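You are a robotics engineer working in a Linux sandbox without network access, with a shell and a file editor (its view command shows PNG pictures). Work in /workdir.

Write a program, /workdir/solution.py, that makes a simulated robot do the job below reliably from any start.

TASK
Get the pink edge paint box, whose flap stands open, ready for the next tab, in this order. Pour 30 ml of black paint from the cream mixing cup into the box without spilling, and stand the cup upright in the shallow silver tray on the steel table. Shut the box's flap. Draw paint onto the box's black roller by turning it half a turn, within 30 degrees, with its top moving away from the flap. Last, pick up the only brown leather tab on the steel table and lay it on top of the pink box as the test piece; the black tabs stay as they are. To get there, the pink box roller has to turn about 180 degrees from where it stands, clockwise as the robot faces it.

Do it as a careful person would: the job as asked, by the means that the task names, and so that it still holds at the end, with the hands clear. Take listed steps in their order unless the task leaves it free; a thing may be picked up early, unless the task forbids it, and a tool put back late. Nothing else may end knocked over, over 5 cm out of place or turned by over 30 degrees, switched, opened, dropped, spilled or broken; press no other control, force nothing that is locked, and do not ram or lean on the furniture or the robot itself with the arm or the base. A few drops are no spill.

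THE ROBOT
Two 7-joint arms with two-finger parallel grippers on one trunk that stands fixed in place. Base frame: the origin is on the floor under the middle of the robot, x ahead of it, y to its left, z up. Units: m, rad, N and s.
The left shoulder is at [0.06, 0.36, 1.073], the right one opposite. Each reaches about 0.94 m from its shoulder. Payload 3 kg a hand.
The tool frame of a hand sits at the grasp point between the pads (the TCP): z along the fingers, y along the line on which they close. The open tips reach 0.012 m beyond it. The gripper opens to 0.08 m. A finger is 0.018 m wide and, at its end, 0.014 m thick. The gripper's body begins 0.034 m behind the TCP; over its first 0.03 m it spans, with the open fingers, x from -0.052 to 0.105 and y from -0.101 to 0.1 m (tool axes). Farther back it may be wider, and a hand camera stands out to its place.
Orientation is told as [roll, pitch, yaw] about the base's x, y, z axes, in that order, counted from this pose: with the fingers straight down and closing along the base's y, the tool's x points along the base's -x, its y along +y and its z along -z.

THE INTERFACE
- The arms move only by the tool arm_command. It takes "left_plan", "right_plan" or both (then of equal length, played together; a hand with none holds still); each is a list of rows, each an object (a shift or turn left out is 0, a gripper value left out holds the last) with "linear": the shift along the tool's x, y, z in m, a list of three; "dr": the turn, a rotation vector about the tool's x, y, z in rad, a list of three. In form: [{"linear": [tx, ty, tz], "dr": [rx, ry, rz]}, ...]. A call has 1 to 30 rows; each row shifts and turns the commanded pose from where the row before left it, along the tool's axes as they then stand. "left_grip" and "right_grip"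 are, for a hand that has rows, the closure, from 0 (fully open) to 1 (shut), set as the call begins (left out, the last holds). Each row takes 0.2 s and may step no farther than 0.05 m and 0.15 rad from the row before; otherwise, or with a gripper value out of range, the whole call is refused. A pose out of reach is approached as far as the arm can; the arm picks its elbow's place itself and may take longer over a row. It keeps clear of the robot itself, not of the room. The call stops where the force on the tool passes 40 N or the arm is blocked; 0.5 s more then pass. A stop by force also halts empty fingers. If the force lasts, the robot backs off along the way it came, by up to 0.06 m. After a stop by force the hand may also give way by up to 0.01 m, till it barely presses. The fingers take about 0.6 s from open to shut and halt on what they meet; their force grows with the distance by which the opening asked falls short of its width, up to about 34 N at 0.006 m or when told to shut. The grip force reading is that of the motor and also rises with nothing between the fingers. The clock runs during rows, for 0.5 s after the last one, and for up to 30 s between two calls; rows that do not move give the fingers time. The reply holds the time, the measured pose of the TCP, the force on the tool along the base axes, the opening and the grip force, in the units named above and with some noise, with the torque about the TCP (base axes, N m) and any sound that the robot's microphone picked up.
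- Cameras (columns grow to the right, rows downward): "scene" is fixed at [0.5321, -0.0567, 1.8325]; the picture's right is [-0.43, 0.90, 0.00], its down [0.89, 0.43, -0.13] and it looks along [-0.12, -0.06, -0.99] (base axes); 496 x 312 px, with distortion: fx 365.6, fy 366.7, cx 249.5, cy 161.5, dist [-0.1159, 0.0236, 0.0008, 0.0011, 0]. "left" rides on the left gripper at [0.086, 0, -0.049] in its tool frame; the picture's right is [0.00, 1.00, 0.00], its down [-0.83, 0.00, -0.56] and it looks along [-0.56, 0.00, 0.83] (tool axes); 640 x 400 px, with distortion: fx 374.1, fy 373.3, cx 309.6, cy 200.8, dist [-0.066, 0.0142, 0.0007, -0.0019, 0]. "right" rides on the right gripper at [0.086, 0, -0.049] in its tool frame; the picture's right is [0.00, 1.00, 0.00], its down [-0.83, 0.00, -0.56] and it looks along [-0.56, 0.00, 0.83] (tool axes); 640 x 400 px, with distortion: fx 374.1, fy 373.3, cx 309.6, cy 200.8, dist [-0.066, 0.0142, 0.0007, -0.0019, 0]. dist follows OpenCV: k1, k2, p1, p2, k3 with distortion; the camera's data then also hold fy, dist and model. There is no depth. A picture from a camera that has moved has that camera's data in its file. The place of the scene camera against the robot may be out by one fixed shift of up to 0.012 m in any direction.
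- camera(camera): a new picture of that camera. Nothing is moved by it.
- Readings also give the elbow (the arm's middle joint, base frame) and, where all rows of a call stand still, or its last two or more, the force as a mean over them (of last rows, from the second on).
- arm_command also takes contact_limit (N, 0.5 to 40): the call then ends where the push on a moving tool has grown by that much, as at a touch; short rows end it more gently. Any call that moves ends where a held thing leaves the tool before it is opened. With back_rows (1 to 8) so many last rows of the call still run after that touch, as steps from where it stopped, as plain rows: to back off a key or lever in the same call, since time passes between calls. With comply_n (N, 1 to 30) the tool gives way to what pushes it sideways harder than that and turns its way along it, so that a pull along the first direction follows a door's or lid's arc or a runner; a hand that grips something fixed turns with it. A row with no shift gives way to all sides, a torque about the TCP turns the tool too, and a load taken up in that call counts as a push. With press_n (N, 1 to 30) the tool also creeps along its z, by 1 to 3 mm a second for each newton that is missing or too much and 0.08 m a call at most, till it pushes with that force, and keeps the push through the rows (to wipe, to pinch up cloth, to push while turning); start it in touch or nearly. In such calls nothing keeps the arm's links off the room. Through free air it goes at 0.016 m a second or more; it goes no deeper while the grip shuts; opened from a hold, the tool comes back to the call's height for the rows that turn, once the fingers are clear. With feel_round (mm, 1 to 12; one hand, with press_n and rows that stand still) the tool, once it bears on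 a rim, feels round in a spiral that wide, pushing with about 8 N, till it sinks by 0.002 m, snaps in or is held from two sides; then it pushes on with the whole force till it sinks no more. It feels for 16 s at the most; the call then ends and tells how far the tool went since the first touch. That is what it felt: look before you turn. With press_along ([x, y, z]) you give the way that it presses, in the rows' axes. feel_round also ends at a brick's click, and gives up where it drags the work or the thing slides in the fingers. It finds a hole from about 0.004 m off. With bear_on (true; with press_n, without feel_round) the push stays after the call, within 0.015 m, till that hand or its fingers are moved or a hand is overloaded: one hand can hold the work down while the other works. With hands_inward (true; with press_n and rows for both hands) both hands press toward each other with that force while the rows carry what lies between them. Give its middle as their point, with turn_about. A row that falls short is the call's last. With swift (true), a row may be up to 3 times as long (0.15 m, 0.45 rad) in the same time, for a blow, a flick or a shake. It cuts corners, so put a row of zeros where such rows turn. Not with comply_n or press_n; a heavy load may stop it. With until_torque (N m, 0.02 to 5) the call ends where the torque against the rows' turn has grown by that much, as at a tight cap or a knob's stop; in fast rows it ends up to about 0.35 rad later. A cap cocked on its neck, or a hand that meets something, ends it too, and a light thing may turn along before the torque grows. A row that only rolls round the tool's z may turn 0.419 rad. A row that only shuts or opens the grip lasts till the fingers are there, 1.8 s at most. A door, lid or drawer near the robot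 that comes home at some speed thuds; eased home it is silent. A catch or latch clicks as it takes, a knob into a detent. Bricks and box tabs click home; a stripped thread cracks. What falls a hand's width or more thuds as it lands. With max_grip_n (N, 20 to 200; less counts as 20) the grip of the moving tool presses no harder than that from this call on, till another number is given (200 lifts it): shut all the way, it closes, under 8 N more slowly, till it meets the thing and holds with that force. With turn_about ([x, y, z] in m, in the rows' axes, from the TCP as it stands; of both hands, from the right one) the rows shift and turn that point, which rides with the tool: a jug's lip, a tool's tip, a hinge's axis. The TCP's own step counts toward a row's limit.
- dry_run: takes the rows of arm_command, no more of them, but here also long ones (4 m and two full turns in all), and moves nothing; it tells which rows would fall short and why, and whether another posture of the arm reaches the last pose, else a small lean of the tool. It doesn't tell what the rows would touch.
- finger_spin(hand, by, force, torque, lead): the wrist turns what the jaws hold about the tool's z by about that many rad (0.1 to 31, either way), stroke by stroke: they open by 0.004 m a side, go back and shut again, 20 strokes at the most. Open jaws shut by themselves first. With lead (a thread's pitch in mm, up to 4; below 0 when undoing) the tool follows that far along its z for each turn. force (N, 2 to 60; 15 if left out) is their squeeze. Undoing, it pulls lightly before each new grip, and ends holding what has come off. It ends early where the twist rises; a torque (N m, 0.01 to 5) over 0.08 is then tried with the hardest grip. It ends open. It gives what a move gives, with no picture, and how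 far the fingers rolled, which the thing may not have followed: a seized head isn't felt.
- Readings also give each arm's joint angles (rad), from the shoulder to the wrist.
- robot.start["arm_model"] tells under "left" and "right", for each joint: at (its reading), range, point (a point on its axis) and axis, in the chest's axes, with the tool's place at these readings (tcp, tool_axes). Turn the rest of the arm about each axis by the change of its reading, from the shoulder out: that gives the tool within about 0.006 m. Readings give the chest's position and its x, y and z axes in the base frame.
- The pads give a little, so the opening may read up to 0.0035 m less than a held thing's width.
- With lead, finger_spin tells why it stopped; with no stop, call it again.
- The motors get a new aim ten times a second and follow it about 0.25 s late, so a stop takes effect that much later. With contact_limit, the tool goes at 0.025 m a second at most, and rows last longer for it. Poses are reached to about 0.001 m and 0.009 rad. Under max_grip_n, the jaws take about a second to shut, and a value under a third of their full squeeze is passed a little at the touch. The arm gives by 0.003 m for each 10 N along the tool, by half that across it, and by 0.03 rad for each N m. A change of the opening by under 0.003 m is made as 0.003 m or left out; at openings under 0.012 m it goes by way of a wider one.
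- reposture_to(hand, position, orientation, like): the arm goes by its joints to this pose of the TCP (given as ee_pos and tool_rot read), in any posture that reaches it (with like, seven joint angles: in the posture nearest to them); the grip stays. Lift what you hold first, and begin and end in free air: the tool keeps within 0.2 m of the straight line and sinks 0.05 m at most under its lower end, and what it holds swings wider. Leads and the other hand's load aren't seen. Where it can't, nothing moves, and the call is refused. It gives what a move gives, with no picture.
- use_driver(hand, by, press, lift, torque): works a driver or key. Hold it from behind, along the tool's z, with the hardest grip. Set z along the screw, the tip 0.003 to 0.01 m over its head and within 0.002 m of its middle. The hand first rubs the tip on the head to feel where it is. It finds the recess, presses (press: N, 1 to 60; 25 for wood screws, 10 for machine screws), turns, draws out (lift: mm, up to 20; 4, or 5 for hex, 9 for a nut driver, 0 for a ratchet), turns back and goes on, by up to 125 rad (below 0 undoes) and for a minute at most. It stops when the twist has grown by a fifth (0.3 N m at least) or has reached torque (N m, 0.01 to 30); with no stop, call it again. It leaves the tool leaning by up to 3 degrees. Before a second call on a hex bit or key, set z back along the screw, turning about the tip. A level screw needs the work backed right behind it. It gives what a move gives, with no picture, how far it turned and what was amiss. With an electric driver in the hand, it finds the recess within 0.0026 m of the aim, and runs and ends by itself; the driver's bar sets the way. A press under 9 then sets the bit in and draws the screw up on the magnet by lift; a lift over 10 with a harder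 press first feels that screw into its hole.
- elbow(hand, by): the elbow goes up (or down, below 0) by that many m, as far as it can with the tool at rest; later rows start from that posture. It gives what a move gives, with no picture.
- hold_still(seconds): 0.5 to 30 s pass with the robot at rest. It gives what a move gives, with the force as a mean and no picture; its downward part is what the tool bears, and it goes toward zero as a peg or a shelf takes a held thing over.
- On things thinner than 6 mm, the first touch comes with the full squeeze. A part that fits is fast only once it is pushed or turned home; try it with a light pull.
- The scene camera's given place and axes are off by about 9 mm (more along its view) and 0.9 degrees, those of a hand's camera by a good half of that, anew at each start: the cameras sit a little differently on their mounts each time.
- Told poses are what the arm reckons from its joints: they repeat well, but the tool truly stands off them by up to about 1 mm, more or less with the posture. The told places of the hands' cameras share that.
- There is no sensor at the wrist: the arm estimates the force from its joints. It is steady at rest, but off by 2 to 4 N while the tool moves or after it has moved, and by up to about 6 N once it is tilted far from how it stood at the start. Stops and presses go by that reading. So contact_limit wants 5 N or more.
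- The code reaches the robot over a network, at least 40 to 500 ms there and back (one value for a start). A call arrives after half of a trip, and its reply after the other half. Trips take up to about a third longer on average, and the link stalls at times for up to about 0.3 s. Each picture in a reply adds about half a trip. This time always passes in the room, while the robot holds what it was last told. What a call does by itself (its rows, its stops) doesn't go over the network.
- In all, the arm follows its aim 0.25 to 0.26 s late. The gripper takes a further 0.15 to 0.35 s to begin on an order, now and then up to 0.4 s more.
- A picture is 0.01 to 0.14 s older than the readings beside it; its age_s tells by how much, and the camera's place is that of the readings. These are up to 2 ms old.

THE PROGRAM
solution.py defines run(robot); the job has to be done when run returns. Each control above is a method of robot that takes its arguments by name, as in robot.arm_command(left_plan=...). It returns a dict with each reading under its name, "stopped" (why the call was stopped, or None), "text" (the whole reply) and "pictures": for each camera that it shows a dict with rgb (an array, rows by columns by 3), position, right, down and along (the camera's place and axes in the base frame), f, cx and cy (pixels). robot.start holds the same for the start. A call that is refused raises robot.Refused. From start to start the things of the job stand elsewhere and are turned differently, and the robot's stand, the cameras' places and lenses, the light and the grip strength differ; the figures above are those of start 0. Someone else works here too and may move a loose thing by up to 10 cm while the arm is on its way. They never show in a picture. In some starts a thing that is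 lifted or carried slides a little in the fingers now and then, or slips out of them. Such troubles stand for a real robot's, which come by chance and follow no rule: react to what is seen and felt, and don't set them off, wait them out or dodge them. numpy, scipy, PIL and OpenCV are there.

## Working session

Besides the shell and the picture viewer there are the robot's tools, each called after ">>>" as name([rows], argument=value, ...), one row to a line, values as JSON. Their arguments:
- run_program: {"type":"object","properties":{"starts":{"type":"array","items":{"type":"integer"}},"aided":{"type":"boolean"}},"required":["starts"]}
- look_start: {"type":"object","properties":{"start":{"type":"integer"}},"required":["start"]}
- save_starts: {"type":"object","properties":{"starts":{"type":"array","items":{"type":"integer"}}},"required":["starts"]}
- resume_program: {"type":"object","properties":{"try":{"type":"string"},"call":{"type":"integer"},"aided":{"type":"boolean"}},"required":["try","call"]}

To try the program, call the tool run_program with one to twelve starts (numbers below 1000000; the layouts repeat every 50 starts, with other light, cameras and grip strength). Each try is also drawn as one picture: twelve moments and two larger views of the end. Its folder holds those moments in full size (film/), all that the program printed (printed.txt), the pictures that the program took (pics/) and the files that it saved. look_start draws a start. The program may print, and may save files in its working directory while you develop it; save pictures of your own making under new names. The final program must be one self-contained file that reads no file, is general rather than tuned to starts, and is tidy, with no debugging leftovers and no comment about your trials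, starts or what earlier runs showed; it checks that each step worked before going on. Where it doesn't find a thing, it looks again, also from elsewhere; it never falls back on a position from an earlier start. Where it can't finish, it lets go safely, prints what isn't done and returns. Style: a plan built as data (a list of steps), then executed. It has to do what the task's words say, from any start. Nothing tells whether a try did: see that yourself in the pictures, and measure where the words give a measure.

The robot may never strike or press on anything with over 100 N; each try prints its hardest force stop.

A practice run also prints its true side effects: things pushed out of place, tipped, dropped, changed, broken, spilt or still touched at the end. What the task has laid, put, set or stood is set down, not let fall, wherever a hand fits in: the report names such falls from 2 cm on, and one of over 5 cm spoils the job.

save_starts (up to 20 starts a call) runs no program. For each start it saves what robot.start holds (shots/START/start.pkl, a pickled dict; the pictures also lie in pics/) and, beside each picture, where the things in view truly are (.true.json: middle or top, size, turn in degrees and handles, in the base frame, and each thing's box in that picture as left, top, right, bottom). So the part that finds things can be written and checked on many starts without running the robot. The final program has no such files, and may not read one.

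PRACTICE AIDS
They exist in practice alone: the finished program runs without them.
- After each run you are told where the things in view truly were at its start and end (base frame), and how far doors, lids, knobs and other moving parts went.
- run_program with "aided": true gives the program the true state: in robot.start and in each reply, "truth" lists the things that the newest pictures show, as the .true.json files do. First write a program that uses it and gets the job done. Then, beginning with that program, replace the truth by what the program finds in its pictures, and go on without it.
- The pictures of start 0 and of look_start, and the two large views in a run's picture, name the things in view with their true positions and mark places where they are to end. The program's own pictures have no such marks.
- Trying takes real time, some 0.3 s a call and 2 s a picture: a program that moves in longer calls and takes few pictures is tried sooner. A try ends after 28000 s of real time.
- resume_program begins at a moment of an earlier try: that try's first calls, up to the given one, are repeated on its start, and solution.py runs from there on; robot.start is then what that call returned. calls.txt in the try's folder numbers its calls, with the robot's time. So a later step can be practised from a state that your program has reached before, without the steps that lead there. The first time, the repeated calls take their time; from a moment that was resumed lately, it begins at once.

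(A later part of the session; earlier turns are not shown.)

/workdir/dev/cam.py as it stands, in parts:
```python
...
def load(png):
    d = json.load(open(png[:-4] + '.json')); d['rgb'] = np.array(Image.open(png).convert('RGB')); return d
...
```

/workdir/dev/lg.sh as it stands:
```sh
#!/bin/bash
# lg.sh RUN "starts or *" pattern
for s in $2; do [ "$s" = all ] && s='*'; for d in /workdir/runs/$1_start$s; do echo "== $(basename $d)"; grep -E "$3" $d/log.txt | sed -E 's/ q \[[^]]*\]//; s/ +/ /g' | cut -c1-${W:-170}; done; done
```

>>> run_program(starts=[3,5,6,7,8,10,11,12,13,14,40,32], aided=true)

```text
start 3: the program ran to its end; ended at 158 s after 87 calls; force stops 0; side effects: none; picture: runs/031_start3/film.png
truly, at the start (base frame, m): mixing cup middle [0.719, -0.224, 0.795], turned -3.0 degrees; edge paint box middle [0.36, -0.194, 0.788], turned -95.0 degrees; drying tray middle [0.892, -0.215, 0.758], turned 80.0 degrees; pink paint box flap middle [0.36, -0.195, 0.838], turned to 115.0 degrees (shut 0.0, open 115.0); pink box roller middle [0.358, -0.224, 0.794], turned to 0.0 degrees (shut 0.0, open 360.0); leather tab middle [0.627, -0.015, 0.762], turned 18.0 degrees; leather tab middle [0.639, -0.011, 0.761], turned 20.0 degrees; leather tab middle [0.639, 0.019, 0.759], turned -7.0 degrees; leather tab middle [0.611, 0.001, 0.757], turned -78.0 degrees; leather tab middle [0.598, 0.026, 0.756], turned 18.0 degrees; leather tab middle [0.652, -0.004, 0.76], turned -21.0 degrees; leather tab middle [0.641, -0.027, 0.759], turned -39.0 degrees; leather tab middle [0.572, 0.04, 0.758], turned -68.0 degrees; leather tab middle [0.584, 0.014, 0.755], turned -13.0 degrees; leather tab middle [0.661, -0.031, 0.762], turned -12.0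 degrees; leather tab middle [0.561, 0.01, 0.757], turned 51.0 degrees
truly, at the end (base frame, m): mixing cup middle [0.871, -0.237, 0.797], turned 6.0 degrees; edge paint box middle [0.361, -0.194, 0.788], turned -95.0 degrees; drying tray middle [0.892, -0.215, 0.758], turned 80.0 degrees; pink paint box flap middle [0.364, -0.152, 0.807], turned to -0.0 degrees (shut 0.0, open 115.0); pink box roller middle [0.358, -0.224, 0.794], turned to 0.0 degrees (shut 0.0, open 360.0); leather tab middle [0.378, 0.256, 0.751], turned -174.0 degrees; wiping rag middle [0.436, 0.143, 0.76], its own corners [[0.357, 0.187, 0.759], [0.362, 0.091, 0.762], [0.51, 0.07, 0.757], [0.502, 0.163, 0.76]], 39% lying open; round bamboo stand middle [0.375, -0.199, 0.759], turned -90.0 degrees
truly, parts that move: pink paint box flap turns from 0 (shut) to 115 (open) degrees: 115 at the start, -0 to 115 on the way, -0 at the end; pink box roller turns from 0 (shut) to 360 (open) degrees: 0 at the start, 0 to 0 on the way, 0 at the end
Poured 31.1 ml.
Trying to shut the flap: the flap is not shut.
Trying to shut the flap: the flap is not shut.
Trying to shut the flap: the flap is not shut.
Not done: shut the flap; turn the roller half a turn; lay the brown tab on the box.

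start 5: the program ran to its end; ended at 211 s after 133 calls; force stops 0; side effects: none; picture: runs/031_start5/film.png
truly, at the start (base frame, m): mixing cup middle [0.59, -0.18, 0.795], turned -90.0 degrees; edge paint box middle [0.41, -0.144, 0.788], turned -95.0 degrees; drying tray middle [0.75, -0.195, 0.758], turned 0.0 degrees; pink paint box flap middle [0.41, -0.145, 0.838], turned to 115.0 degrees (shut 0.0, open 115.0); pink box roller middle [0.408, -0.174, 0.794], turned to 0.0 degrees (shut 0.0, open 360.0); leather tab middle [0.363, 0.271, 0.751], turned 87.0 degrees; leather tab middle [0.622, 0.09, 0.758], turned -68.0 degrees; leather tab middle [0.689, 0.127, 0.758], turned -51.0 degrees; leather tab middle [0.672, 0.113, 0.756], turned -4.0 degrees; leather tab middle [0.595, 0.08, 0.758], turned -39.0 degrees; leather tab middle [0.692, 0.101, 0.759], turned 30.0 degrees; leather tab middle [0.611, 0.09, 0.756], turned 33.0 degrees; leather tab middle [0.644, 0.098, 0.754], turned 14.0 degrees; leather tab middle [0.677, 0.121, 0.755], turned 25.0 degrees; leather tab middle [0.648, 0.076, 0.756], turned 18.0 degrees; leather tab middle [0.569, 0.092, 0.758], turned 1.0 degrees
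truly, at the end (base frame, m): mixing cup middle [0.726, -0.208, 0.797], turned -80.0 degrees; edge paint box middle [0.412, -0.144, 0.788], turned -95.0 degrees; drying tray middle [0.75, -0.195, 0.758], turned 0.0 degrees; pink paint box flap middle [0.415, -0.102, 0.807], turned to -0.0 degrees (shut 0.0, open 115.0); pink box roller middle [0.409, -0.174, 0.794], turned to 175.6 degrees (shut 0.0, open 360.0); leather tab middle [0.416, -0.11, 0.809], turned -5.0 degrees; wiping rag middle [0.486, 0.193, 0.76], its own corners [[0.407, 0.237, 0.759], [0.412, 0.141, 0.762], [0.56, 0.12, 0.757], [0.552, 0.213, 0.76]], 39% lying open; leather tab middle [0.549, 0.126, 0.751], turned -45.0 degrees; leather tab middle [0.489, 0.078, 0.751], turned -40.0 degrees
truly, parts that move: pink paint box flap turns from 0 (shut) to 115 (open) degrees: 115 at the start, -0 to 115 on the way, -0 at the end; pink box roller turns from 0 (shut) to 360 (open) degrees: 0 at the start, 0 to 181 on the way, 175.6 at the end
Poured 30.4 ml.
Turned the roller by 176 degrees.
Done.

start 6: the program ran to its end; ended at 389 s after 222 calls; force stops 0; side effects: none; picture: runs/031_start6/film.png
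truly, at the start (base frame, m): mixing cup middle [0.44, -0.13, 0.795], turned -90.0 degrees; edge paint box middle [0.26, -0.094, 0.788], turned -95.0 degrees; drying tray middle [0.81, -0.133, 0.758], turned 2.0 degrees; pink paint box flap middle [0.26, -0.095, 0.838], turned to 115.0 degrees (shut 0.0, open 115.0); pink box roller middle [0.258, -0.124, 0.794], turned to 0.0 degrees (shut 0.0, open 360.0); leather tab middle [0.278, 0.14, 0.751], turned 106.0 degrees; leather tab middle [0.501, 0.022, 0.759], turned -5.0 degrees; leather tab middle [0.449, 0.031, 0.76], turned 13.0 degrees; leather tab middle [0.527, 0.085, 0.762], turned 18.0 degrees; leather tab middle [0.471, 0.044, 0.757], turned 57.0 degrees; leather tab middle [0.515, 0.023, 0.759], turned -22.0 degrees; leather tab middle [0.518, 0.061, 0.757], turned 41.0 degrees; leather tab middle [0.447, 0.059, 0.757], turned -40.0 degrees; leather tab middle [0.528, 0.039, 0.758], turned -19.0 degrees; leather tab middle [0.459, 0.051, 0.755], turned -27.0 degrees; leather tab middle [0.479, 0.082, 0.755], turned 1.0 degrees
truly, at the end (base frame, m): mixing cup middle [0.789, -0.146, 0.797], turned -79.0 degrees; edge paint box middle [0.261, -0.094, 0.788], turned -95.0 degrees; drying tray middle [0.81, -0.133, 0.758], turned 2.0 degrees; pink paint box flap middle [0.264, -0.053, 0.807], turned to -0.0 degrees (shut 0.0, open 115.0); pink box roller middle [0.258, -0.124, 0.794], turned to 186.7 degrees (shut 0.0, open 360.0); leather tab middle [0.34, 0.178, 0.751], turned -79.0 degrees; wiping rag middle [0.337, 0.246, 0.76], its own corners [[0.255, 0.287, 0.759], [0.267, 0.186, 0.76], [0.417, 0.179, 0.758], [0.404, 0.27, 0.759]], 41% lying open; leather tab middle [0.539, 0.177, 0.758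], turned -51.0 degrees; leather tab middle [0.399, 0.175, 0.751], turned -44.0 degrees; leather tab middle [0.527, 0.171, 0.755], turned 25.0 degrees; leather tab middle [0.522, 0.163, 0.756], turned -4.0 degrees; leather tab middle [0.554, 0.187, 0.752], turned -19.0 degrees; leather tab middle [0.419, 0.142, 0.758], turned 1.0 degrees; leather tab middle [0.472, 0.14, 0.758], turned -68.0 degrees; leather tab middle [0.494, 0.148, 0.754], turned 14.0 degrees; leather tab middle [0.461, 0.14, 0.756], turned 34.0 degrees
truly, parts that move: pink paint box flap turns from 0 (shut) to 115 (open) degrees: 115 at the start, -0 to 115 on the way, -0 at the end; pink box roller turns from 0 (shut) to 360 (open) degrees: 0 at the start, -0.9 to 187.1 on the way, 186.7 at the end
Poured 30.4 ml.
Turned the roller by 181 degrees.
Trying to lay the brown tab on the box: the brown tab is not to be seen.
Trying to lay the brown tab on the box: the brown tab is not to be seen.
Trying to lay the brown tab on the box: the brown tab is not to be seen.
Trying to lay the brown tab on the box: the brown tab is not to be seen.
Trying to lay the brown tab on the box: the brown tab is not to be seen.
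Not done: lay the brown tab on the box.

start 7: the program ran to its end; ended at 200 s after 121 calls; force stops 0; side effects: none; picture: runs/031_start7/film.png
truly, at the start (base frame, m): mixing cup middle [0.568, -0.211, 0.795], turned 61.0 degrees; edge paint box middle [0.41, -0.144, 0.788], turned -95.0 degrees; drying tray middle [0.893, -0.156, 0.758], turned -91.0 degrees; pink paint box flap middle [0.41, -0.145, 0.838], turned to 115.0 degrees (shut 0.0, open 115.0); pink box roller middle [0.408, -0.174, 0.794], turned to 0.0 degrees (shut 0.0, open 360.0); leather tab middle [0.454, 0.062, 0.751], turned 122.0 degrees; leather tab middle [0.42, 0.053, 0.751], turned -68.0 degrees; leather tab middle [0.396, 0.064, 0.751], turned -66.0 degrees; leather tab middle [0.374, 0.057, 0.751], turned -88.0 degrees; leather tab middle [0.471, -0.025, 0.76], turned -30.0 degrees; leather tab middle [0.491, 0.006, 0.758], turned 54.0 degrees; leather tab middle [0.39, -0.018, 0.751], turned -58.0 degrees; leather tab middle [0.476, -0.002, 0.754], turned 37.0 degrees; leather tab middle [0.482, -0.026, 0.758], turned 3.0 degrees; leather tab middle [0.512, 0.008, 0.761], turned -64.0 degrees; leather tab middle [0.497, 0.064, 0.753], turned -79.0 degrees
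truly, at the end (base frame, m): mixing cup middle [0.882, -0.182, 0.797], turned 72.0 degrees; edge paint box middle [0.411, -0.144, 0.788], turned -95.0 degrees; drying tray middle [0.893, -0.156, 0.758], turned -91.0 degrees; pink paint box flap middle [0.414, -0.103, 0.807], turned to -0.0 degrees (shut 0.0, open 115.0); pink box roller middle [0.408, -0.174, 0.794], turned to 185.5 degrees (shut 0.0, open 360.0); leather tab middle [0.414, -0.109, 0.809], turned 177.0 degrees; wiping rag middle [0.486, 0.193, 0.76], its own corners [[0.407, 0.237, 0.759], [0.412, 0.141, 0.762], [0.56, 0.12, 0.757], [0.552, 0.213, 0.76]], 39% lying open; leather tab middle [0.549, 0.126, 0.751], turned -45.0 degrees; leather tab middle [0.489, 0.078, 0.751], turned -40.0 degrees; leather tab middle [0.569, 0.092, 0.758], turned 1.0 degrees; leather tab middle [0.532, 0.08, 0.754], turned 33.0 degrees
truly, parts that move: pink paint box flap turns from 0 (shut) to 115 (open) degrees: 115 at the start, -0 to 115 on the way, -0 at the end; pink box roller turns from 0 (shut) to 360 (open) degrees: 0 at the start, -0.1 to 186 on the way, 185.5 at the end
Poured 28.6 ml.
Turned the roller by 172 degrees.
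Done.

start 8: the program ran to its end; ended at 282 s after 158 calls; force stops 2, the hardest at 40 N; side effects: none; picture: runs/031_start8/film.png
truly, at the start (base frame, m): mixing cup middle [0.49, -0.28, 0.795], turned -90.0 degrees; edge paint box middle [0.31, -0.244, 0.788], turned -95.0 degrees; drying tray middle [0.884, -0.273, 0.758], turned -164.0 degrees; pink paint box flap middle [0.31, -0.245, 0.838], turned to 115.0 degrees (shut 0.0, open 115.0); pink box roller middle [0.308, -0.274, 0.794], turned to 0.0 degrees (shut 0.0, open 360.0); leather tab middle [0.334, 0.183, 0.751], turned -29.0 degrees; leather tab middle [0.428, -0.067, 0.761], turned 74.0 degrees; leather tab middle [0.435, -0.09, 0.763], turned 6.0 degrees; leather tab middle [0.412, -0.092, 0.761], turned -64.0 degrees; leather tab middle [0.438, -0.075, 0.759], turned -56.0 degrees; leather tab middle [0.458, -0.049, 0.758], turned -36.0 degrees; leather tab middle [0.429, -0.084, 0.758], turned 43.0 degrees; leather tab middle [0.459, -0.027, 0.757], turned 5.0 degrees; leather tab middle [0.397, -0.036, 0.753], turned -79.0 degrees; leather tab middle [0.432, -0.02, 0.754], turned 33.0 degrees; leather tab middle [0.391, -0.095, 0.758], turned 54.0 degrees
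truly, at the end (base frame, m): mixing cup middle [0.859, -0.271, 0.797], turned -80.0 degrees; edge paint box middle [0.31, -0.244, 0.788], turned -94.0 degrees; drying tray middle [0.884, -0.273, 0.758], turned -164.0 degrees; pink paint box flap middle [0.313, -0.202, 0.807], turned to -0.0 degrees (shut 0.0, open 115.0); pink box roller middle [0.308, -0.274, 0.794], turned to 179.8 degrees (shut 0.0, open 360.0); leather tab middle [0.313, -0.21, 0.809], turned -5.0 degrees; wiping rag middle [0.386, 0.093, 0.76], its own corners [[0.307, 0.137, 0.759], [0.312, 0.041, 0.762], [0.46, 0.019, 0.757], [0.452, 0.113, 0.76]], 39% lying open
truly, parts that move: pink paint box flap turns from 0 (shut) to 115 (open) degrees: 115 at the start, -0 to 115 on the way, -0 at the end; pink box roller turns from 0 (shut) to 360 (open) degrees: 0 at the start, -0.1 to 180.4 on the way, 179.8 at the end
Poured 32.3 ml.
Turned the roller by 174 degrees.
Done.

start 10: the program ran to its end; ended at 332 s after 153 calls; force stops 1, the hardest at 40 N; side effects: none; picture: runs/031_start10/film.png
truly, at the start (base frame, m): mixing cup middle [0.58, -0.162, 0.795], turned -126.0 degrees; edge paint box middle [0.41, -0.094, 0.788], turned -95.0 degrees; drying tray middle [0.75, -0.145, 0.758], turned 0.0 degrees; pink paint box flap middle [0.41, -0.095, 0.838], turned to 115.0 degrees (shut 0.0, open 115.0); pink box roller middle [0.408, -0.124, 0.794], turned to 0.0 degrees (shut 0.0, open 360.0); leather tab middle [0.402, 0.38, 0.751], turned 20.0 degrees; leather tab middle [0.689, 0.176, 0.758], turned -51.0 degrees; leather tab middle [0.672, 0.162, 0.756], turned -4.0 degrees; leather tab middle [0.677, 0.171, 0.755], turned 25.0 degrees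; leather tab middle [0.622, 0.14, 0.758], turned -68.0 degrees; leather tab middle [0.688, 0.175, 0.754], turned -52.0 degrees; leather tab middle [0.692, 0.151, 0.759], turned 30.0 degrees; leather tab middle [0.644, 0.148, 0.754], turned 14.0 degrees; leather tab middle [0.612, 0.14, 0.756], turned 33.0 degrees; leather tab middle [0.595, 0.13, 0.758], turned -39.0 degrees; leather tab middle [0.675, 0.166, 0.751], turned 39.0 degrees
truly, at the end (base frame, m): mixing cup middle [0.725, -0.161, 0.797], turned -117.0 degrees; edge paint box middle [0.411, -0.094, 0.788], turned -95.0 degrees; drying tray middle [0.75, -0.145, 0.758], turned 0.0 degrees; pink paint box flap middle [0.414, -0.053, 0.807], turned to -0.0 degrees (shut 0.0, open 115.0); pink box roller middle [0.408, -0.124, 0.794], turned to 183.9 degrees (shut 0.0, open 360.0); leather tab middle [0.415, -0.059, 0.809], turned -5.0 degrees; wiping rag middle [0.486, 0.243, 0.76], its own corners [[0.407, 0.287, 0.759], [0.412, 0.191, 0.762], [0.56, 0.17, 0.757], [0.552, 0.263, 0.76]], 39% lying open; leather tab middle [0.549, 0.176, 0.751], turned -45.0 degrees; leather tab middle [0.489, 0.127, 0.751], turned -40.0 degrees; leather tab middle [0.569, 0.142, 0.758], turned 1.0 degrees; leather tab middle [0.532, 0.13, 0.754], turned 33.0 degrees; leather tab middle [0.52, 0.125, 0.752], turned 75.0 degrees; leather tab middle [0.497, 0.114, 0.753], turned -79.0 degrees; leather tab middle [0.566, 0.132, 0.756], turned -33.0 degrees; leather tab middle [0.397, 0.114, 0.751], turned -66.0 degrees; leather tab middle [0.559, 0.123, 0.757], turned 5.0 degrees
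truly, parts that move: pink paint box flap turns from 0 (shut) to 115 (open) degrees: 115 at the start, -0 to 115 on the way, -0 at the end; pink box roller turns from 0 (shut) to 360 (open) degrees: 0 at the start, 0 to 184 on the way, 183.9 at the end
Poured 30.0 ml.
Turned the roller by 172 degrees.
Done.

start 11: the program ran to its end; ended at 250 s after 131 calls; force stops 0; side effects: none; picture: runs/031_start11/film.png
truly, at the start (base frame, m): mixing cup middle [0.662, -0.192, 0.795], turned 45.0 degrees; edge paint box middle [0.41, -0.144, 0.788], turned -95.0 degrees; drying tray middle [0.922, -0.169, 0.758], turned -94.0 degrees; pink paint box flap middle [0.41, -0.145, 0.838], turned to 115.0 degrees (shut 0.0, open 115.0); pink box roller middle [0.408, -0.174, 0.794], turned to 0.0 degrees (shut 0.0, open 360.0); leather tab middle [0.523, 0.289, 0.751], turned -74.0 degrees; wiping rag middle [0.486, 0.193, 0.76], its own corners [[0.407, 0.237, 0.759], [0.412, 0.141, 0.762], [0.56, 0.12, 0.757], [0.552, 0.213, 0.76]], 39% lying open; leather tab middle [0.569, 0.092, 0.758], turned 1.0 degrees; leather tab middle [0.549, 0.126, 0.751], turned -45.0 degrees; leather tab middle [0.566, 0.082, 0.756], turned -33.0 degrees; leather tab middle [0.595, 0.08, 0.758], turned -39.0 degrees; leather tab middle [0.559, 0.073, 0.757], turned 5.0 degrees; leather tab middle [0.576, 0.097, 0.753], turned 3.0 degrees; leather tab middle [0.532, 0.08, 0.754], turned 33.0 degrees; leather tab middle [0.622, 0.09, 0.758], turned -68.0 degrees; leather tab middle [0.611, 0.09, 0.756], turned 33.0 degrees
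truly, at the end (base frame, m): mixing cup middle [0.906, -0.191, 0.797], turned 54.0 degrees; edge paint box middle [0.411, -0.144, 0.788], turned -95.0 degrees; drying tray middle [0.922, -0.169, 0.758], turned -94.0 degrees; pink paint box flap middle [0.414, -0.102, 0.807], turned to -0.0 degrees (shut 0.0, open 115.0); pink box roller middle [0.408, -0.174, 0.794], turned to 184.8 degrees (shut 0.0, open 360.0); leather tab middle [0.414, -0.108, 0.809], turned 175.0 degrees; wiping rag middle [0.486, 0.193, 0.76], its own corners [[0.407, 0.237, 0.759], [0.412, 0.141, 0.762], [0.559, 0.12, 0.757], [0.552, 0.213, 0.76]], 39% lying open; leather tab middle [0.549, 0.126, 0.751], turned -45.0 degrees; leather tab middle [0.489, 0.078, 0.751], turned -40.0 degrees; leather tab middle [0.569, 0.092, 0.758], turned 1.0 degrees
truly, parts that move: pink paint box flap turns from 0 (shut) to 115 (open) degrees: 115 at the start, -0 to 115 on the way, -0 at the end; pink box roller turns from 0 (shut) to 360 (open) degrees: 0 at the start, -0.1 to 185 on the way, 184.8 at the end
Poured 29.1 ml.
Turned the roller by 179 degrees.
Done.

start 12: the program ran to its end; ended at 237 s after 131 calls; force stops 0; side effects: none; picture: runs/031_start12/film.png
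truly, at the start (base frame, m): mixing cup middle [0.569, -0.201, 0.795], turned -71.0 degrees; edge paint box middle [0.41, -0.144, 0.788], turned -95.0 degrees; drying tray middle [0.75, -0.195, 0.758], turned 0.0 degrees; pink paint box flap middle [0.41, -0.145, 0.838], turned to 115.0 degrees (shut 0.0, open 115.0); pink box roller middle [0.408, -0.174, 0.794], turned to 0.0 degrees (shut 0.0, open 360.0); leather tab middle [0.378, 0.255, 0.751], turned 136.0 degrees; wiping rag middle [0.486, 0.193, 0.76], its own corners [[0.407, 0.237, 0.759], [0.412, 0.141, 0.762], [0.56, 0.12, 0.757], [0.552, 0.213, 0.76]], 39% lying open; round bamboo stand middle [0.424, -0.149, 0.759], turned -90.0 degrees; leather tab middle [0.569, 0.092, 0.758], turned 1.0 degrees; leather tab middle [0.559, 0.073, 0.757], turned 5.0 degrees; leather tab middle [0.566, 0.082, 0.756], turned -33.0 degrees; leather tab middle [0.549, 0.126, 0.751], turned -45.0 degrees; leather tab middle [0.532, 0.08, 0.754], turned 33.0 degrees; leather tab middle [0.52, 0.075, 0.752], turned 75.0 degrees; leather tab middle [0.528, 0.033, 0.761], turned 74.0 degrees; leather tab middle [0.558, 0.051, 0.758], turned -36.0 degrees
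truly, at the end (base frame, m): mixing cup middle [0.724, -0.21, 0.797], turned -60.0 degrees; edge paint box middle [0.411, -0.144, 0.788], turned -95.0 degrees; drying tray middle [0.75, -0.195, 0.758], turned 0.0 degrees; pink paint box flap middle [0.414, -0.103, 0.807], turned to -0.0 degrees (shut 0.0, open 115.0); pink box roller middle [0.408, -0.174, 0.794], turned to 179.7 degrees (shut 0.0, open 360.0); leather tab middle [0.414, -0.107, 0.809], turned 175.0 degrees; wiping rag middle [0.486, 0.192, 0.76], its own corners [[0.408, 0.238, 0.759], [0.412, 0.141, 0.762], [0.56, 0.119, 0.757], [0.552, 0.213, 0.76]], 39% lying open; leather tab middle [0.549, 0.125, 0.751], turned -45.0 degrees; leather tab middle [0.489, 0.077, 0.751], turned -40.0 degrees
truly, parts that move: pink paint box flap turns from 0 (shut) to 115 (open) degrees: 115 at the start, -0 to 115 on the way, -0 at the end; pink box roller turns from 0 (shut) to 360 (open) degrees: 0 at the start, 0 to 180.4 on the way, 179.7 at the end
Poured 32.2 ml.
Turned the roller by 177 degrees.
Done.

start 13: the program ran to its end; ended at 309 s after 195 calls; force stops 0; side effects: none; picture: runs/031_start13/film.png
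truly, at the start (base frame, m): mixing cup middle [0.593, -0.247, 0.795], turned -131.0 degrees; edge paint box middle [0.41, -0.194, 0.788], turned -95.0 degrees; drying tray middle [0.75, -0.245, 0.758], turned 0.0 degrees; pink paint box flap middle [0.41, -0.195, 0.838], turned to 115.0 degrees (shut 0.0, open 115.0); pink box roller middle [0.408, -0.224, 0.794], turned to 0.0 degrees (shut 0.0, open 360.0); leather tab middle [0.517, 0.247, 0.751], turned -105.0 degrees; leather tab middle [0.528, -0.017, 0.761], turned 74.0 degrees; leather tab middle [0.512, -0.042, 0.761], turned -64.0 degrees; leather tab middle [0.535, -0.04, 0.763], turned 6.0 degrees; leather tab middle [0.497, 0.014, 0.753], turned -79.0 degrees; leather tab middle [0.538, -0.025, 0.759], turned -56.0 degrees; leather tab middle [0.489, 0.028, 0.751], turned -40.0 degrees; leather tab middle [0.532, 0.03, 0.754], turned 33.0 degrees; leather tab middle [0.52, 0.025, 0.752], turned 75.0 degrees; leather tab middle [0.491, -0.044, 0.758], turned 54.0 degrees; leather tab middle [0.529, -0.034, 0.758], turned 43.0 degrees
truly, at the end (base frame, m): mixing cup middle [0.722, -0.258, 0.797], turned -122.0 degrees; edge paint box middle [0.411, -0.194, 0.788], turned -95.0 degrees; drying tray middle [0.75, -0.245, 0.758], turned 0.0 degrees; pink paint box flap middle [0.414, -0.153, 0.807], turned to -0.0 degrees (shut 0.0, open 115.0); leather tab middle [0.414, -0.158, 0.809], turned 176.0 degrees; wiping rag middle [0.486, 0.143, 0.76], its own corners [[0.407, 0.187, 0.759], [0.412, 0.091, 0.762], [0.56, 0.07, 0.757], [0.552, 0.163, 0.76]], 39% lying open
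truly, parts that move: pink paint box flap turns from 0 (shut) to 115 (open) degrees: 115 at the start, -0 to 115 on the way, -0 at the end; pink box roller turns from 0 (shut) to 360 (open) degrees: 0 at the start, 0 to 195.2 on the way, 195.2 at the end
Poured 28.7 ml.
Turned the roller by 178 degrees.
Done.

start 14: the program ran to its end; ended at 379 s after 198 calls; force stops 0; side effects: brown tab on the floor; brown tab was dropped, not set down; leather tab was let fall 68 cm into its place; picture: runs/031_start14/film.png
truly, at the start (base frame, m): mixing cup middle [0.59, -0.18, 0.795], turned -90.0 degrees; edge paint box middle [0.41, -0.144, 0.788], turned -95.0 degrees; drying tray middle [0.75, -0.195, 0.758], turned 0.0 degrees; pink paint box flap middle [0.41, -0.145, 0.838], turned to 115.0 degrees (shut 0.0, open 115.0); pink box roller middle [0.408, -0.174, 0.794], turned to 0.0 degrees (shut 0.0, open 360.0); leather tab middle [0.375, 0.105, 0.751], turned 131.0 degrees; leather tab middle [0.569, 0.092, 0.758], turned 1.0 degrees; leather tab middle [0.566, 0.082, 0.756], turned -33.0 degrees; leather tab middle [0.559, 0.073, 0.757], turned 5.0 degrees; leather tab middle [0.595, 0.08, 0.758], turned -39.0 degrees; leather tab middle [0.549, 0.126, 0.751], turned -45.0 degrees; leather tab middle [0.532, 0.08, 0.754], turned 33.0 degrees; leather tab middle [0.558, 0.051, 0.758], turned -36.0 degrees; leather tab middle [0.576, 0.096, 0.753], turned 3.0 degrees; leather tab middle [0.564, 0.055, 0.757], turned 11.0 degrees; wiping rag middle [0.486, 0.193, 0.76], its own corners [[0.407, 0.237, 0.759], [0.412, 0.141, 0.762], [0.56, 0.12, 0.757], [0.552, 0.213, 0.76]], 39% lying open
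truly, at the end (base frame, m): mixing cup middle [0.729, -0.212, 0.797], turned -79.0 degrees; edge paint box middle [0.411, -0.144, 0.788], turned -95.0 degrees; drying tray middle [0.75, -0.195, 0.758], turned 0.0 degrees; pink paint box flap middle [0.414, -0.103, 0.807], turned to -0.0 degrees (shut 0.0, open 115.0); pink box roller middle [0.408, -0.174, 0.794], turned to 185.1 degrees (shut 0.0, open 360.0); leather tab middle [0.263, 0.095, 0.001], turned 87.0 degrees; wiping rag middle [0.486, 0.192, 0.76], its own corners [[0.407, 0.237, 0.759], [0.412, 0.14, 0.762], [0.56, 0.12, 0.757], [0.552, 0.213, 0.76]], 40% lying open; leather tab middle [0.549, 0.124, 0.751], turned -43.0 degrees; leather tab middle [0.489, 0.077, 0.751], turned -40.0 degrees; leather tab middle [0.569, 0.092, 0.758], turned 1.0 degrees; leather tab middle [0.532, 0.08, 0.754], turned 33.0 degrees
truly, parts that move: pink paint box flap turns from 0 (shut) to 115 (open) degrees: 115 at the start, -0 to 115 on the way, -0 at the end; pink box roller turns from 0 (shut) to 360 (open) degrees: 0 at the start, 0 to 186.7 on the way, 185.1 at the end
Poured 29.8 ml.
Turned the roller by 181 degrees.
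Trying to lay the brown tab on the box: the brown tab is not to be seen.
Trying to lay the brown tab on the box: the brown tab is not to be seen.
Trying to lay the brown tab on the box: the brown tab is not to be seen.
Trying to lay the brown tab on the box: the brown tab is not to be seen.
Trying to lay the brown tab on the box: the brown tab is not to be seen.
Not done: lay the brown tab on the box.

start 40: the program ran to its end; ended at 262 s after 147 calls; force stops 0; side effects: none; picture: runs/031_start40/film.png
truly, at the start (base frame, m): mixing cup middle [0.54, -0.23, 0.795], turned -90.0 degrees; edge paint box middle [0.36, -0.194, 0.788], turned -95.0 degrees; drying tray middle [0.7, -0.245, 0.758], turned 0.0 degrees; pink paint box flap middle [0.36, -0.195, 0.838], turned to 115.0 degrees (shut 0.0, open 115.0); pink box roller middle [0.358, -0.224, 0.794], turned to 0.0 degrees (shut 0.0, open 360.0); leather tab middle [0.316, 0.255, 0.751], turned -174.0 degrees; leather tab middle [0.572, 0.04, 0.758], turned -68.0 degrees; leather tab middle [0.545, 0.03, 0.758], turned -39.0 degrees; leather tab middle [0.561, 0.01, 0.757], turned 51.0 degrees; leather tab middle [0.598, 0.026, 0.756], turned 18.0 degrees; leather tab middle [0.561, 0.04, 0.756], turned 33.0 degrees; leather tab middle [0.627, -0.015, 0.762], turned 18.0 degrees; leather tab middle [0.584, 0.014, 0.755], turned -13.0 degrees; leather tab middle [0.519, 0.042, 0.758], turned 1.0 degrees; leather tab middle [0.594, 0.048, 0.754], turned 14.0 degrees; leather tab middle [0.611, 0.001, 0.757], turned -78.0 degrees
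truly, at the end (base frame, m): mixing cup middle [0.673, -0.257, 0.797], turned -79.0 degrees; edge paint box middle [0.36, -0.194, 0.788], turned -95.0 degrees; drying tray middle [0.7, -0.245, 0.758], turned 0.0 degrees; pink paint box flap middle [0.364, -0.152, 0.807], turned to -0.0 degrees (shut 0.0, open 115.0); pink box roller middle [0.358, -0.224, 0.794], turned to 173.6 degrees (shut 0.0, open 360.0); leather tab middle [0.364, -0.158, 0.809], turned 175.0 degrees; wiping rag middle [0.436, 0.143, 0.76], its own corners [[0.357, 0.187, 0.759], [0.362, 0.091, 0.762], [0.51, 0.07, 0.757], [0.502, 0.163, 0.76]], 39% lying open
truly, parts that move: pink paint box flap turns from 0 (shut) to 115 (open) degrees: 115 at the start, -0 to 115 on the way, -0 at the end; pink box roller turns from 0 (shut) to 360 (open) degrees: 0 at the start, -0.5 to 174.1 on the way, 173.6 at the end
Poured 30.2 ml.
Turned the roller by 174 degrees.
Done.

start 32: the program ran to its end; ended at 236 s after 131 calls; force stops 0; side effects: none; picture: runs/031_start32/film.png
truly, at the start (base frame, m): mixing cup middle [0.559, -0.265, 0.795], turned 38.0 degrees; edge paint box middle [0.36, -0.194, 0.788], turned -95.0 degrees; drying tray middle [0.801, -0.234, 0.758], turned 0.0 degrees; pink paint box flap middle [0.36, -0.195, 0.838], turned to 115.0 degrees (shut 0.0, open 115.0); pink box roller middle [0.358, -0.224, 0.794], turned to 0.0 degrees (shut 0.0, open 360.0); leather tab middle [0.354, 0.34, 0.751], turned 28.0 degrees; round bamboo stand middle [0.374, -0.198, 0.759], turned -90.0 degrees; leather tab middle [0.484, -0.164, 0.753], turned -30.0 degrees; leather tab middle [0.473, -0.146, 0.759], turned -12.0 degrees; leather tab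 middle [0.46, -0.144, 0.761], turned 11.0 degrees; leather tab middle [0.47, -0.153, 0.753], turned 18.0 degrees; leather tab middle [0.591, -0.157, 0.764], turned 36.0 degrees; leather tab middle [0.592, -0.163, 0.76], turned 22.0 degrees; leather tab middle [0.493, -0.147, 0.754], turned -25.0 degrees; leather tab middle [0.56, -0.157, 0.754], turned 63.0 degrees; leather tab middle [0.539, -0.155, 0.751], turned -28.0 degrees
truly, at the end (base frame, m): mixing cup middle [0.78, -0.25, 0.797], turned 48.0 degrees; edge paint box middle [0.361, -0.194, 0.788], turned -95.0 degrees; drying tray middle [0.801, -0.234, 0.758], turned 0.0 degrees; pink paint box flap middle [0.365, -0.152, 0.807], turned to -0.0 degrees (shut 0.0, open 115.0); pink box roller middle [0.359, -0.224, 0.794], turned to 169.6 degrees (shut 0.0, open 360.0); leather tab middle [0.365, -0.16, 0.809], turned -4.0 degrees; wiping rag middle [0.436, 0.143, 0.76], its own corners [[0.357, 0.187, 0.759], [0.362, 0.091, 0.762], [0.51, 0.07, 0.757], [0.502, 0.163, 0.76]], 39% lying open
truly, parts that move: pink paint box flap turns from 0 (shut) to 115 (open) degrees: 115 at the start, -0 to 115 on the way, -0 at the end; pink box roller turns from 0 (shut) to 360 (open) degrees: 0 at the start, 0 to 172.7 on the way, 169.6 at the end
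Poured 30.1 ml.
Turned the roller by 176 degrees.
Done.
```

```bash
cd /workdir && W=120 dev/lg.sh 031 "6 14" "^  pinch|^  free|^  laid|^  tab |UNW|MISS None|40 N|^  carried"; W=120 dev/lg.sh 031 3 "^  flap"; W=100 dev/lg.sh 031 "5 7 8 10 11 12 13 40 32" "^  free|UNW|MISS None|^  carried"; for s in 5 7 8 10 11 12 13 40 32; do echo -n "$s: $(grep -c '^  pinch' runs/031_start$s/log.txt) "; grep '^  pinch' runs/031_start$s/log.txt | tail -1 | cut -c30-130; done; grep -hE "^  tilt|^  poured" runs/031_start*/log.txt | sed 's/TRUE.*//' | paste - - | awk '{print $4, $8, $10, $12, $14}' | tr '\n' ';'
```

```text
== 031_start6
 tab [0.2797 0.1402 0.752 ] 106 TRUE err [1.7 0.2 1. ] yaw 106.0 tilt 0
 pinch tips 0.7504 aside 0.0 ends [0.1 0.7] opening 0.0303 TRUE err [-1.6 -0.1 -0.6] yaw 106.0 tilt 1
 pinch tips 0.7504 aside 0.001 ends [2.4 2.7] opening 0.0303 TRUE err [-2. -0.6 -3. ] yaw 106.0 tilt 1
 tab [0.2818 0.1578 0.752 ] 110 TRUE err [ 1.8 -0.2 1. ] yaw -71.0 tilt 180
 free? [0.2816 0.1579 0.7516] TRUE err [ 1.6 -0.1 0.6] yaw -71.0 tilt 180
 free way 0 lean 0.0 TRUE err [0.6 0.9 1. ] yaw -90.0 tilt 180
 tab [0.3309 0.1572 0.752 ] 90 TRUE err [1.9 0.2 1. ] yaw -90.0 tilt 180
 free? [0.3306 0.1572 0.7511] TRUE err [1.6 1.2 0.1] yaw -90.0 tilt 180
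 free way 60 lean 0.0 TRUE err [14.6 20.8 1. ] yaw -79.0 tilt 180
== 031_start14
 tab [0.3752 0.1056 0.752 ] 131 TRUE err [0.2 0.6 1. ] yaw 131.0 tilt 0
 free? [0.375 0.1055 0.7512] TRUE err [0. 0.5 0.2] yaw 131.0 tilt 0
 free way 0 lean 0.0 TRUE err [0. 2.5 1. ] yaw 89.0 tilt 0
 tab [0.423 0.1031 0.752 ] 90 TRUE err [-0. 0.1 1. ] yaw 89.0 tilt 0
 free? [0.4229 0.1029 0.7514] TRUE err [-0.1 -0.1 0.4] yaw 89.0 tilt 0
 free way 140 lean 0.0 TRUE err [-10.9 70.8 1. ] yaw -66.0 tilt 0
== 031_start3
 flap met 0.8201 TRUE -0.0
 flap met 0.8201 TRUE -0.0
 flap met 0.8202 TRUE -0.0
== 031_start5
 carried TRUE err [-0.2 -2.6 -4.9] yaw -4.0 tilt 6
== 031_start7
 carried TRUE err [ 0.5 -3.7 -1.4] yaw 176.0 tilt 3
== 031_start8
 carried TRUE err [-0.8 -1.9 -7. ] yaw -4.0 tilt 4
== 031_start10
 carried TRUE err [-0.3 -2.9 -7. ] yaw -5.0 tilt 10
== 031_start11
 carried TRUE err [-0.1 -4.2 -3.7] yaw 175.0 tilt 1
== 031_start12
 carried TRUE err [ 0.6 -3.4 -3. ] yaw 175.0 tilt 2
== 031_start13
 carried TRUE err [ 0.5 -3.7 -3.3] yaw 175.0 tilt 0
== 031_start40
 carried TRUE err [-0.6 -3.8 -5.7] yaw 175.0 tilt 6
== 031_start32
 carried TRUE err [-0.6 -1.9 -4.7] yaw -4.0 tilt 5
5: 3 001 ends [4.8 7.9] opening 0.03 TRUE err [ 2.  0. -5.] yaw 86.0 tilt 6
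7: 1  ends [2.8 4.6] opening 0.0304 TRUE err [-1.3 -1.7 -1.6] yaw 122.0 tilt 3
8: 5 001 ends [4.2 7.3] opening 0.03 TRUE err [-1.2 -1.7 -6.3] yaw -30.0 tilt 4
10: 3 001 ends [ 4.5 10.1] opening 0.0299 TRUE err [ 1.2 -2.4 -6.9] yaw 19.0 tilt 10
11: 1  ends [2.7 2.7] opening 0.0304 TRUE err [ 3.7  0.7 -3.4] yaw -74.0 tilt 1
12: 1  ends [3.3 4.2] opening 0.0304 TRUE err [-3.  -2.  -2.8] yaw 136.0 tilt 2
13: 8  ends [3.1 3.7] opening 0.0304 TRUE err [ 4.  -0.5 -3. ] yaw -106.0 tilt 0
40: 2 01 ends [4.  7.5] opening 0.03 TRUE err [ 0.  -3.7 -5.5] yaw -175.0 tilt 6
32: 1  ends [4.1 6.8] opening 0.0302 TRUE err [ 1.  -1.8 -4.9] yaw 27.0 tilt 6
-0.16 24.44 80.2, 24.00, 1.80;-0.06 27.89 80.2, 29.30, 2.20;-0.07 28.15 80.2, 29.30, 2.27;-0.18 30.02 80.2, 29.30, 2.23;0.24 23.31 80.2, 24.00, 2.06;0.24 28.45 80.2, 29.30, 2.17;-0.06 29.10 80.2, 29.30, 2.09;0.15 26.26 78.9, 24.00, 1.37;-0.17 27.91 78.9, 29.30, 2.02;0.03 32.16 78.9, 29.30, 1.12;-0.17 24.25 80.1, 24.00, 1.84;-0.18 25.48 80.1, 29.30, 2.78;0.12 28.06 80.1, 29.30, 2.60;-0.13 28.72 80.1, 29.30, 2.56;-0.06 23.21 80.2, 24.00, 2.08;-0.33 29.78 80.2, 29.30, 1.86;-0.15 21.96 80.2, 24.00, 2.37;0.03 31.12 80.2, 29.30, 1.65;-0.13 23.29 79.8, 24.00, 2.07;0.22 28.07 79.8, 29.30, 2.26;0.20 30.10 79.8, 29.30, 1.89;0.06 24.12 79.6, 24.00, 1.87;0.03 27.28 79.6, 29.30, 2.37;-0.15 28.29 79.6, 29.30, 2.32;0.15 30.20 79.6, 29.30, 1.96;0.20 21.69 80.0, 24.00, 2.43;-0.15 30.43 80.0, 29.30, 1.84;0.20 24.71 79.9, 24.00, 1.73;0.06 30.41 79.9, 29.30, 1.57;0.03 23.43 80.0, 24.00, 2.03;0.06 28.57 80.0, 29.30, 2.13;0.02 23.12 79.2, 24.00, 2.10;0.11 32.33 79.2, 29.30, 1.24;
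```

```bash
cd /workdir && sed -n '/STEP lay/,$p' runs/031_start14/log.txt | sed -E 's/ q \[[^]]*\]//; s/ +/ /g' | cut -c1-150 | head -42; python - <<'E'
from PIL import Image
import numpy as np,glob,json
fs=[]
for r,n in (('031_start14',4),('031_start6',4)):
    l=[f for f in sorted(glob.glob(f'/workdir/runs/{r}/pics/*_left.png')) if 0.85<json.load(open(f[:-4]+'.json'))['position'][2]<0.89]
    print(r,[f[-12:] for f in l]); fs+=l[-3:]
fs+=sorted(glob.glob('/workdir/runs/031_start3/pics/*_left.png'))[-1:]
ims=[Image.open(f).resize((480,300),Image.LANCZOS) for f in fs]
W=Image.new('RGB',(1440,300*((len(ims)+2)//3)))
for i,im in enumerate(ims): W.paste(im,((i%3)*480,(i//3)*300))
W.save('/tmp/m.png')
E
```

```text
STEP lay the brown tab on the box
l t=205.7 [0.5115 0.2123 1.0655] az 170 ln 30.0 err [-1. 0.1 0.1] 0.3 F [-1.1, 1.1, 3.3] op 0.0 
 tabs [(0.29, [0.3754, 0.1053], 132), (0.26, [0.3754, 0.1053], 131), (0.19, [0.3754, 0.1053], 132)]
l t=211.0 [0.3642 0.0954 0.8704] az 42 ln 20.0 err [-0.3 0.1 -0.7] 0.4 F [-2.0, 2.0, 2.3] op 0.0 
 tabs [(0.38, [0.3752, 0.1056], 131), (0.38, [0.3752, 0.1056], 131), (0.35, [0.3753, 0.1056], 131), (0.31, [0.3751, 0.1056], 131)]
 tab [0.3752 0.1056 0.752 ] 131 TRUE err [0.2 0.6 1. ] yaw 131.0 tilt 0
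l t=213.1 [0.3722 0.103 0.839 ] az 41 ln 0.0 err [0.9 1.1 0.6] 0.2 F [-3.8, 1.7, 3.4] op 0.0421 
l t=216.9 [0.3725 0.1034 0.7672] az 41 ln 0.0 err [0.6 0.4 0.2] 0.1 F [-0.5, 1.8, 0.2] op 0.0421 
l t=219.6 [0.3728 0.1036 0.758 ] az 41 ln 0.0 err [ 0.4 -0.2 5.9] 0.5 F [-1.9, 1.6, 1.2] op 0.0421 MISS stopped in row 9 (left hand): the force on the
l t=220.9 [0.3732 0.1034 0.832 ] az 41 ln 0.1 err [ 0. 0.4 -0.2] 0.3 F [-1.2, 1.5, -1.6] op 0.0421 
l t=222.5 [0.4367 0.1586 0.8979] az 41 ln -10.0 err [-0.4 -0.3 -0.3] 0.2 F [-3.4, 2.8, -0.3] op 0.0421 
 tabs [(0.36, [0.3759, 0.1057], 132), (0.32, [0.376, 0.1056], 132), (0.31, [0.3759, 0.1057], 131), (0.23, [0.376, 0.1054], 133)]
 free? [0.375 0.1055 0.7512] TRUE err [0. 0.5 0.2] yaw 131.0 tilt 0
l t=228.1 [0.345 0.1055 0.832 ] az 180 ln 0.0 err [-0.1 0.1 -0. ] 0.2 F [-1.4, 1.5, 0.9] op 0.0051 
l t=231.8 [0.345 0.1055 0.7632] az 180 ln 0.0 err [-0.1 0.4 -0.1] 0.3 F [-3.7, 0.4, 2.9] op 0.0051 
l t=235.1 [0.406 0.1055 0.7632] az 180 ln 0.0 err [-0.3 0.1 -0.5] 0.3 F [-3.4, 1.5, 2.5] op 0.0051 
l t=236.8 [0.4059 0.1055 0.783 ] az 180 ln 0.0 err [-0.1 0.3 -0.1] 0.3 F [-2.0, 2.4, 0.7] op 0.0051 
 free way 0 lean 0.0 TRUE err [0. 2.5 1. ] yaw 89.0 tilt 0
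l t=238.2 [0.4059 0.1056 0.832 ] az 180 ln 0.0 err [-0.6 0.7 0.2] 0.3 F [-1.9, 0.8, 1.0] op 0.0051 
l t=243.3 [0.4117 0.0957 0.8704] az 41 ln 20.0 err [-0.4 -0.3 -0.3] 0.3 F [-2.8, 2.0, -1.1] op 0.0051 
 tabs [(0.37, [0.423, 0.1031], 90), (0.34, [0.423, 0.1031], 90), (0.33, [0.423, 0.1031], 90), (0.28, [0.4228, 0.1031], 90)]
 tab [0.423 0.1031 0.752 ] 90 TRUE err [-0. 0.1 1. ] yaw 89.0 tilt 0
l t=249.0 [0.427 0.103 0.839] az 180 ln 0.0 err [ 0.3 -0.1 0. ] 0.2 F [-1.6, 1.8, 2.0] op 0.0417 
l t=252.8 [0.4271 0.103 0.767 ] az 180 ln 0.0 err [-0.2 0.2 -0.5] 0.2 F [-1.2, 0.4, 0.8] op 0.0417 
l t=255.3 [0.427 0.1031 0.758 ] az 180 ln 0.0 err [ 0.4 -0.3 6.1] 0.1 F [-0.9, 0.9, 2.1] op 0.0417 MISS stopped in row 8 (left hand): the force on the
l t=256.6 [0.4274 0.1028 0.832 ] az 180 ln -0.1 err [-0.5 -0.1 -1.4] 0.1 F [-1.7, 0.0, -0.5] op 0.0417 
l t=258.0 [0.3418 0.1032 0.8979] az 180 ln -10.0 err [1.2 0.1 0. ] 0.3 F [-2.5, 2.1, -2.9] op 0.0417 
 tabs [(0.4, [0.4224, 0.1026], 90), (0.37, [0.4224, 0.1026], 91), (0.35, [0.4224, 0.1026], 90), (0.3, [0.4223, 0.1026], 90)]
 free? [0.4229 0.1029 0.7514] TRUE err [-0.1 -0.1 0.4] yaw 89.0 tilt 0
l t=266.8 [0.4458 0.0837 0.832 ] az -40 ln 0.0 err [-0. 0. 0.5] 0.3 F [-0.1, 1.7, 1.2] op 0.0043 
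l t=270.5 [0.4458 0.0837 0.7632] az -40 ln 0.0 err [ 0.1 0.1 -0.1] 0.3 F [-0.9, 2.0, 1.6] op 0.0043 
l t=273.8 [0.3991 0.1229 0.7632] az -40 ln 0.0 err [ 0.6 0.2 -0.3] 0.3 F [-1.1, -0.7, -0.1] op 0.0043 
l t=275.5 [0.3994 0.123 0.7831] az -40 ln 0.0 err [-0.1 -0.1 0.2] 0.4 F [-1.7, 1.6, -0.9] op 0.0043 
 free way 140 lean 0.0 TRUE err [-10.9 70.8 1. ] yaw -66.0 tilt 0
l t=276.8 [0.3993 0.1229 0.832 ] az -40 ln 0.0 err [-0.7 -0. -0.4] 0.6 F [-2.0, 0.5, 0.4] op 0.0043 
l t=285.0 [0.401 0.1338 0.8704] az 180 ln 20.0 err [-0.3 0. 0.1] 0.1 F [-0.7, 3.6, 0.9] op 0.0043 
 tabs []
l t=286.7 [0.4009 0.1338 0.9 ] az 180 ln 20.0 err [-0.2 0.1 0.4] 0.2 F [-0.8, 3.2, -0.6] op 0.0043 
l t=288.7 [0.4064 0.1302 1.0655] az 170 ln 30.0 err [ 0. -0. -0.1] 0.3 F [0.4, 1.2, 1.0] op 0.0043 
 tabs []
l t=291.1 [0.5115 0.2123 1.0655] az 170 ln 30.0 err [0.3 0.6 0.2] 0.4 F [-1.2, 2.8, 2.3] op 0.0043 
 tabs []
031_start14 []
031_start6 []
```

View /tmp/m.png

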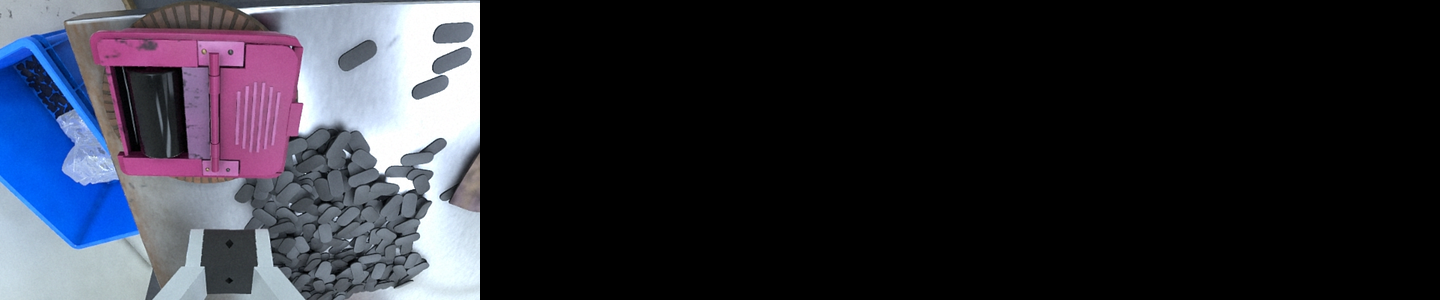

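```bash
cd /workdir && grep -n "def pinkness" -A22 src/30_box.py; python - <<'E'
from PIL import Image
import numpy as np,glob,json
fs=[]
for r,n in (('031_start14',4),('031_start6',4)):
    l=[f for f in sorted(glob.glob(f'/workdir/runs/{r}/pics/*_left.png')) if 0.94<json.load(open(f[:-4]+'.json'))['position'][2]<0.95]
    print(r,[f[-12:] for f in l]); fs+=l[-3:]
ims=[Image.open(f).resize((480,300),Image.LANCZOS) for f in fs]
W=Image.new('RGB',(1440,300*((len(ims)+2)//3)))
for i,im in enumerate(ims): W.paste(im,((i%3)*480,(i//3)*300))
W.save('/tmp/m.png')
E
```

```text
31:def pinkness(rgb):
32-    return (rgb[..., 0] + rgb[..., 2]) / 2 - rgb[..., 1]
33-
34-
35-def pink_patch(view):
36-    """Mask of the largest pink patch of a picture."""
37-    rgb = gaussian_filter(view.rgb, (0.7, 0.7, 0))
38-    pink = (pinkness(rgb) > np.maximum(22, 0.22 * rgb[..., 0])) & (rgb[..., 0] > 1.1 * rgb[..., 2]) & (rgb[..., 2] > rgb[..., 1])
39-    _, labels = cv2.connectedComponents(cv2.dilate(pink.astype(np.uint8), np.ones((5, 5))))
40-    return pink & (labels == np.bincount(labels[pink], minlength=1).argmax())
41-
42-
43-def hull_middle(pixels):
44-    moments = cv2.moments(cv2.convexHull(np.asarray(pixels, np.float32).reshape(-1, 2)))
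45-    return np.array([moments["m10"], moments["m01"]]) / max(moments["m00"], 1e-9)
46-
47-
48-def pink_place(view):
49-    """Rough place of the box's top in any picture, or None."""
50-    pixels = np.argwhere(pink_patch(view))[:, ::-1]
51-    area = len(pixels) * ((view.position[2] - BOX_TOP) / view.focal[0]) ** 2
52-    return view.on_level(hull_middle(pixels), BOX_TOP)[0] if area > 0.001 else None
53-
031_start14 ['131_left.png', '146_left.png', '164_left.png', '178_left.png', '192_left.png', '206_left.png', '220_left.png']
031_start6 ['130_left.png', '154_left.png', '170_left.png', '190_left.png', '203_left.png', '217_left.png', '231_left.png', '245_left.png']
```

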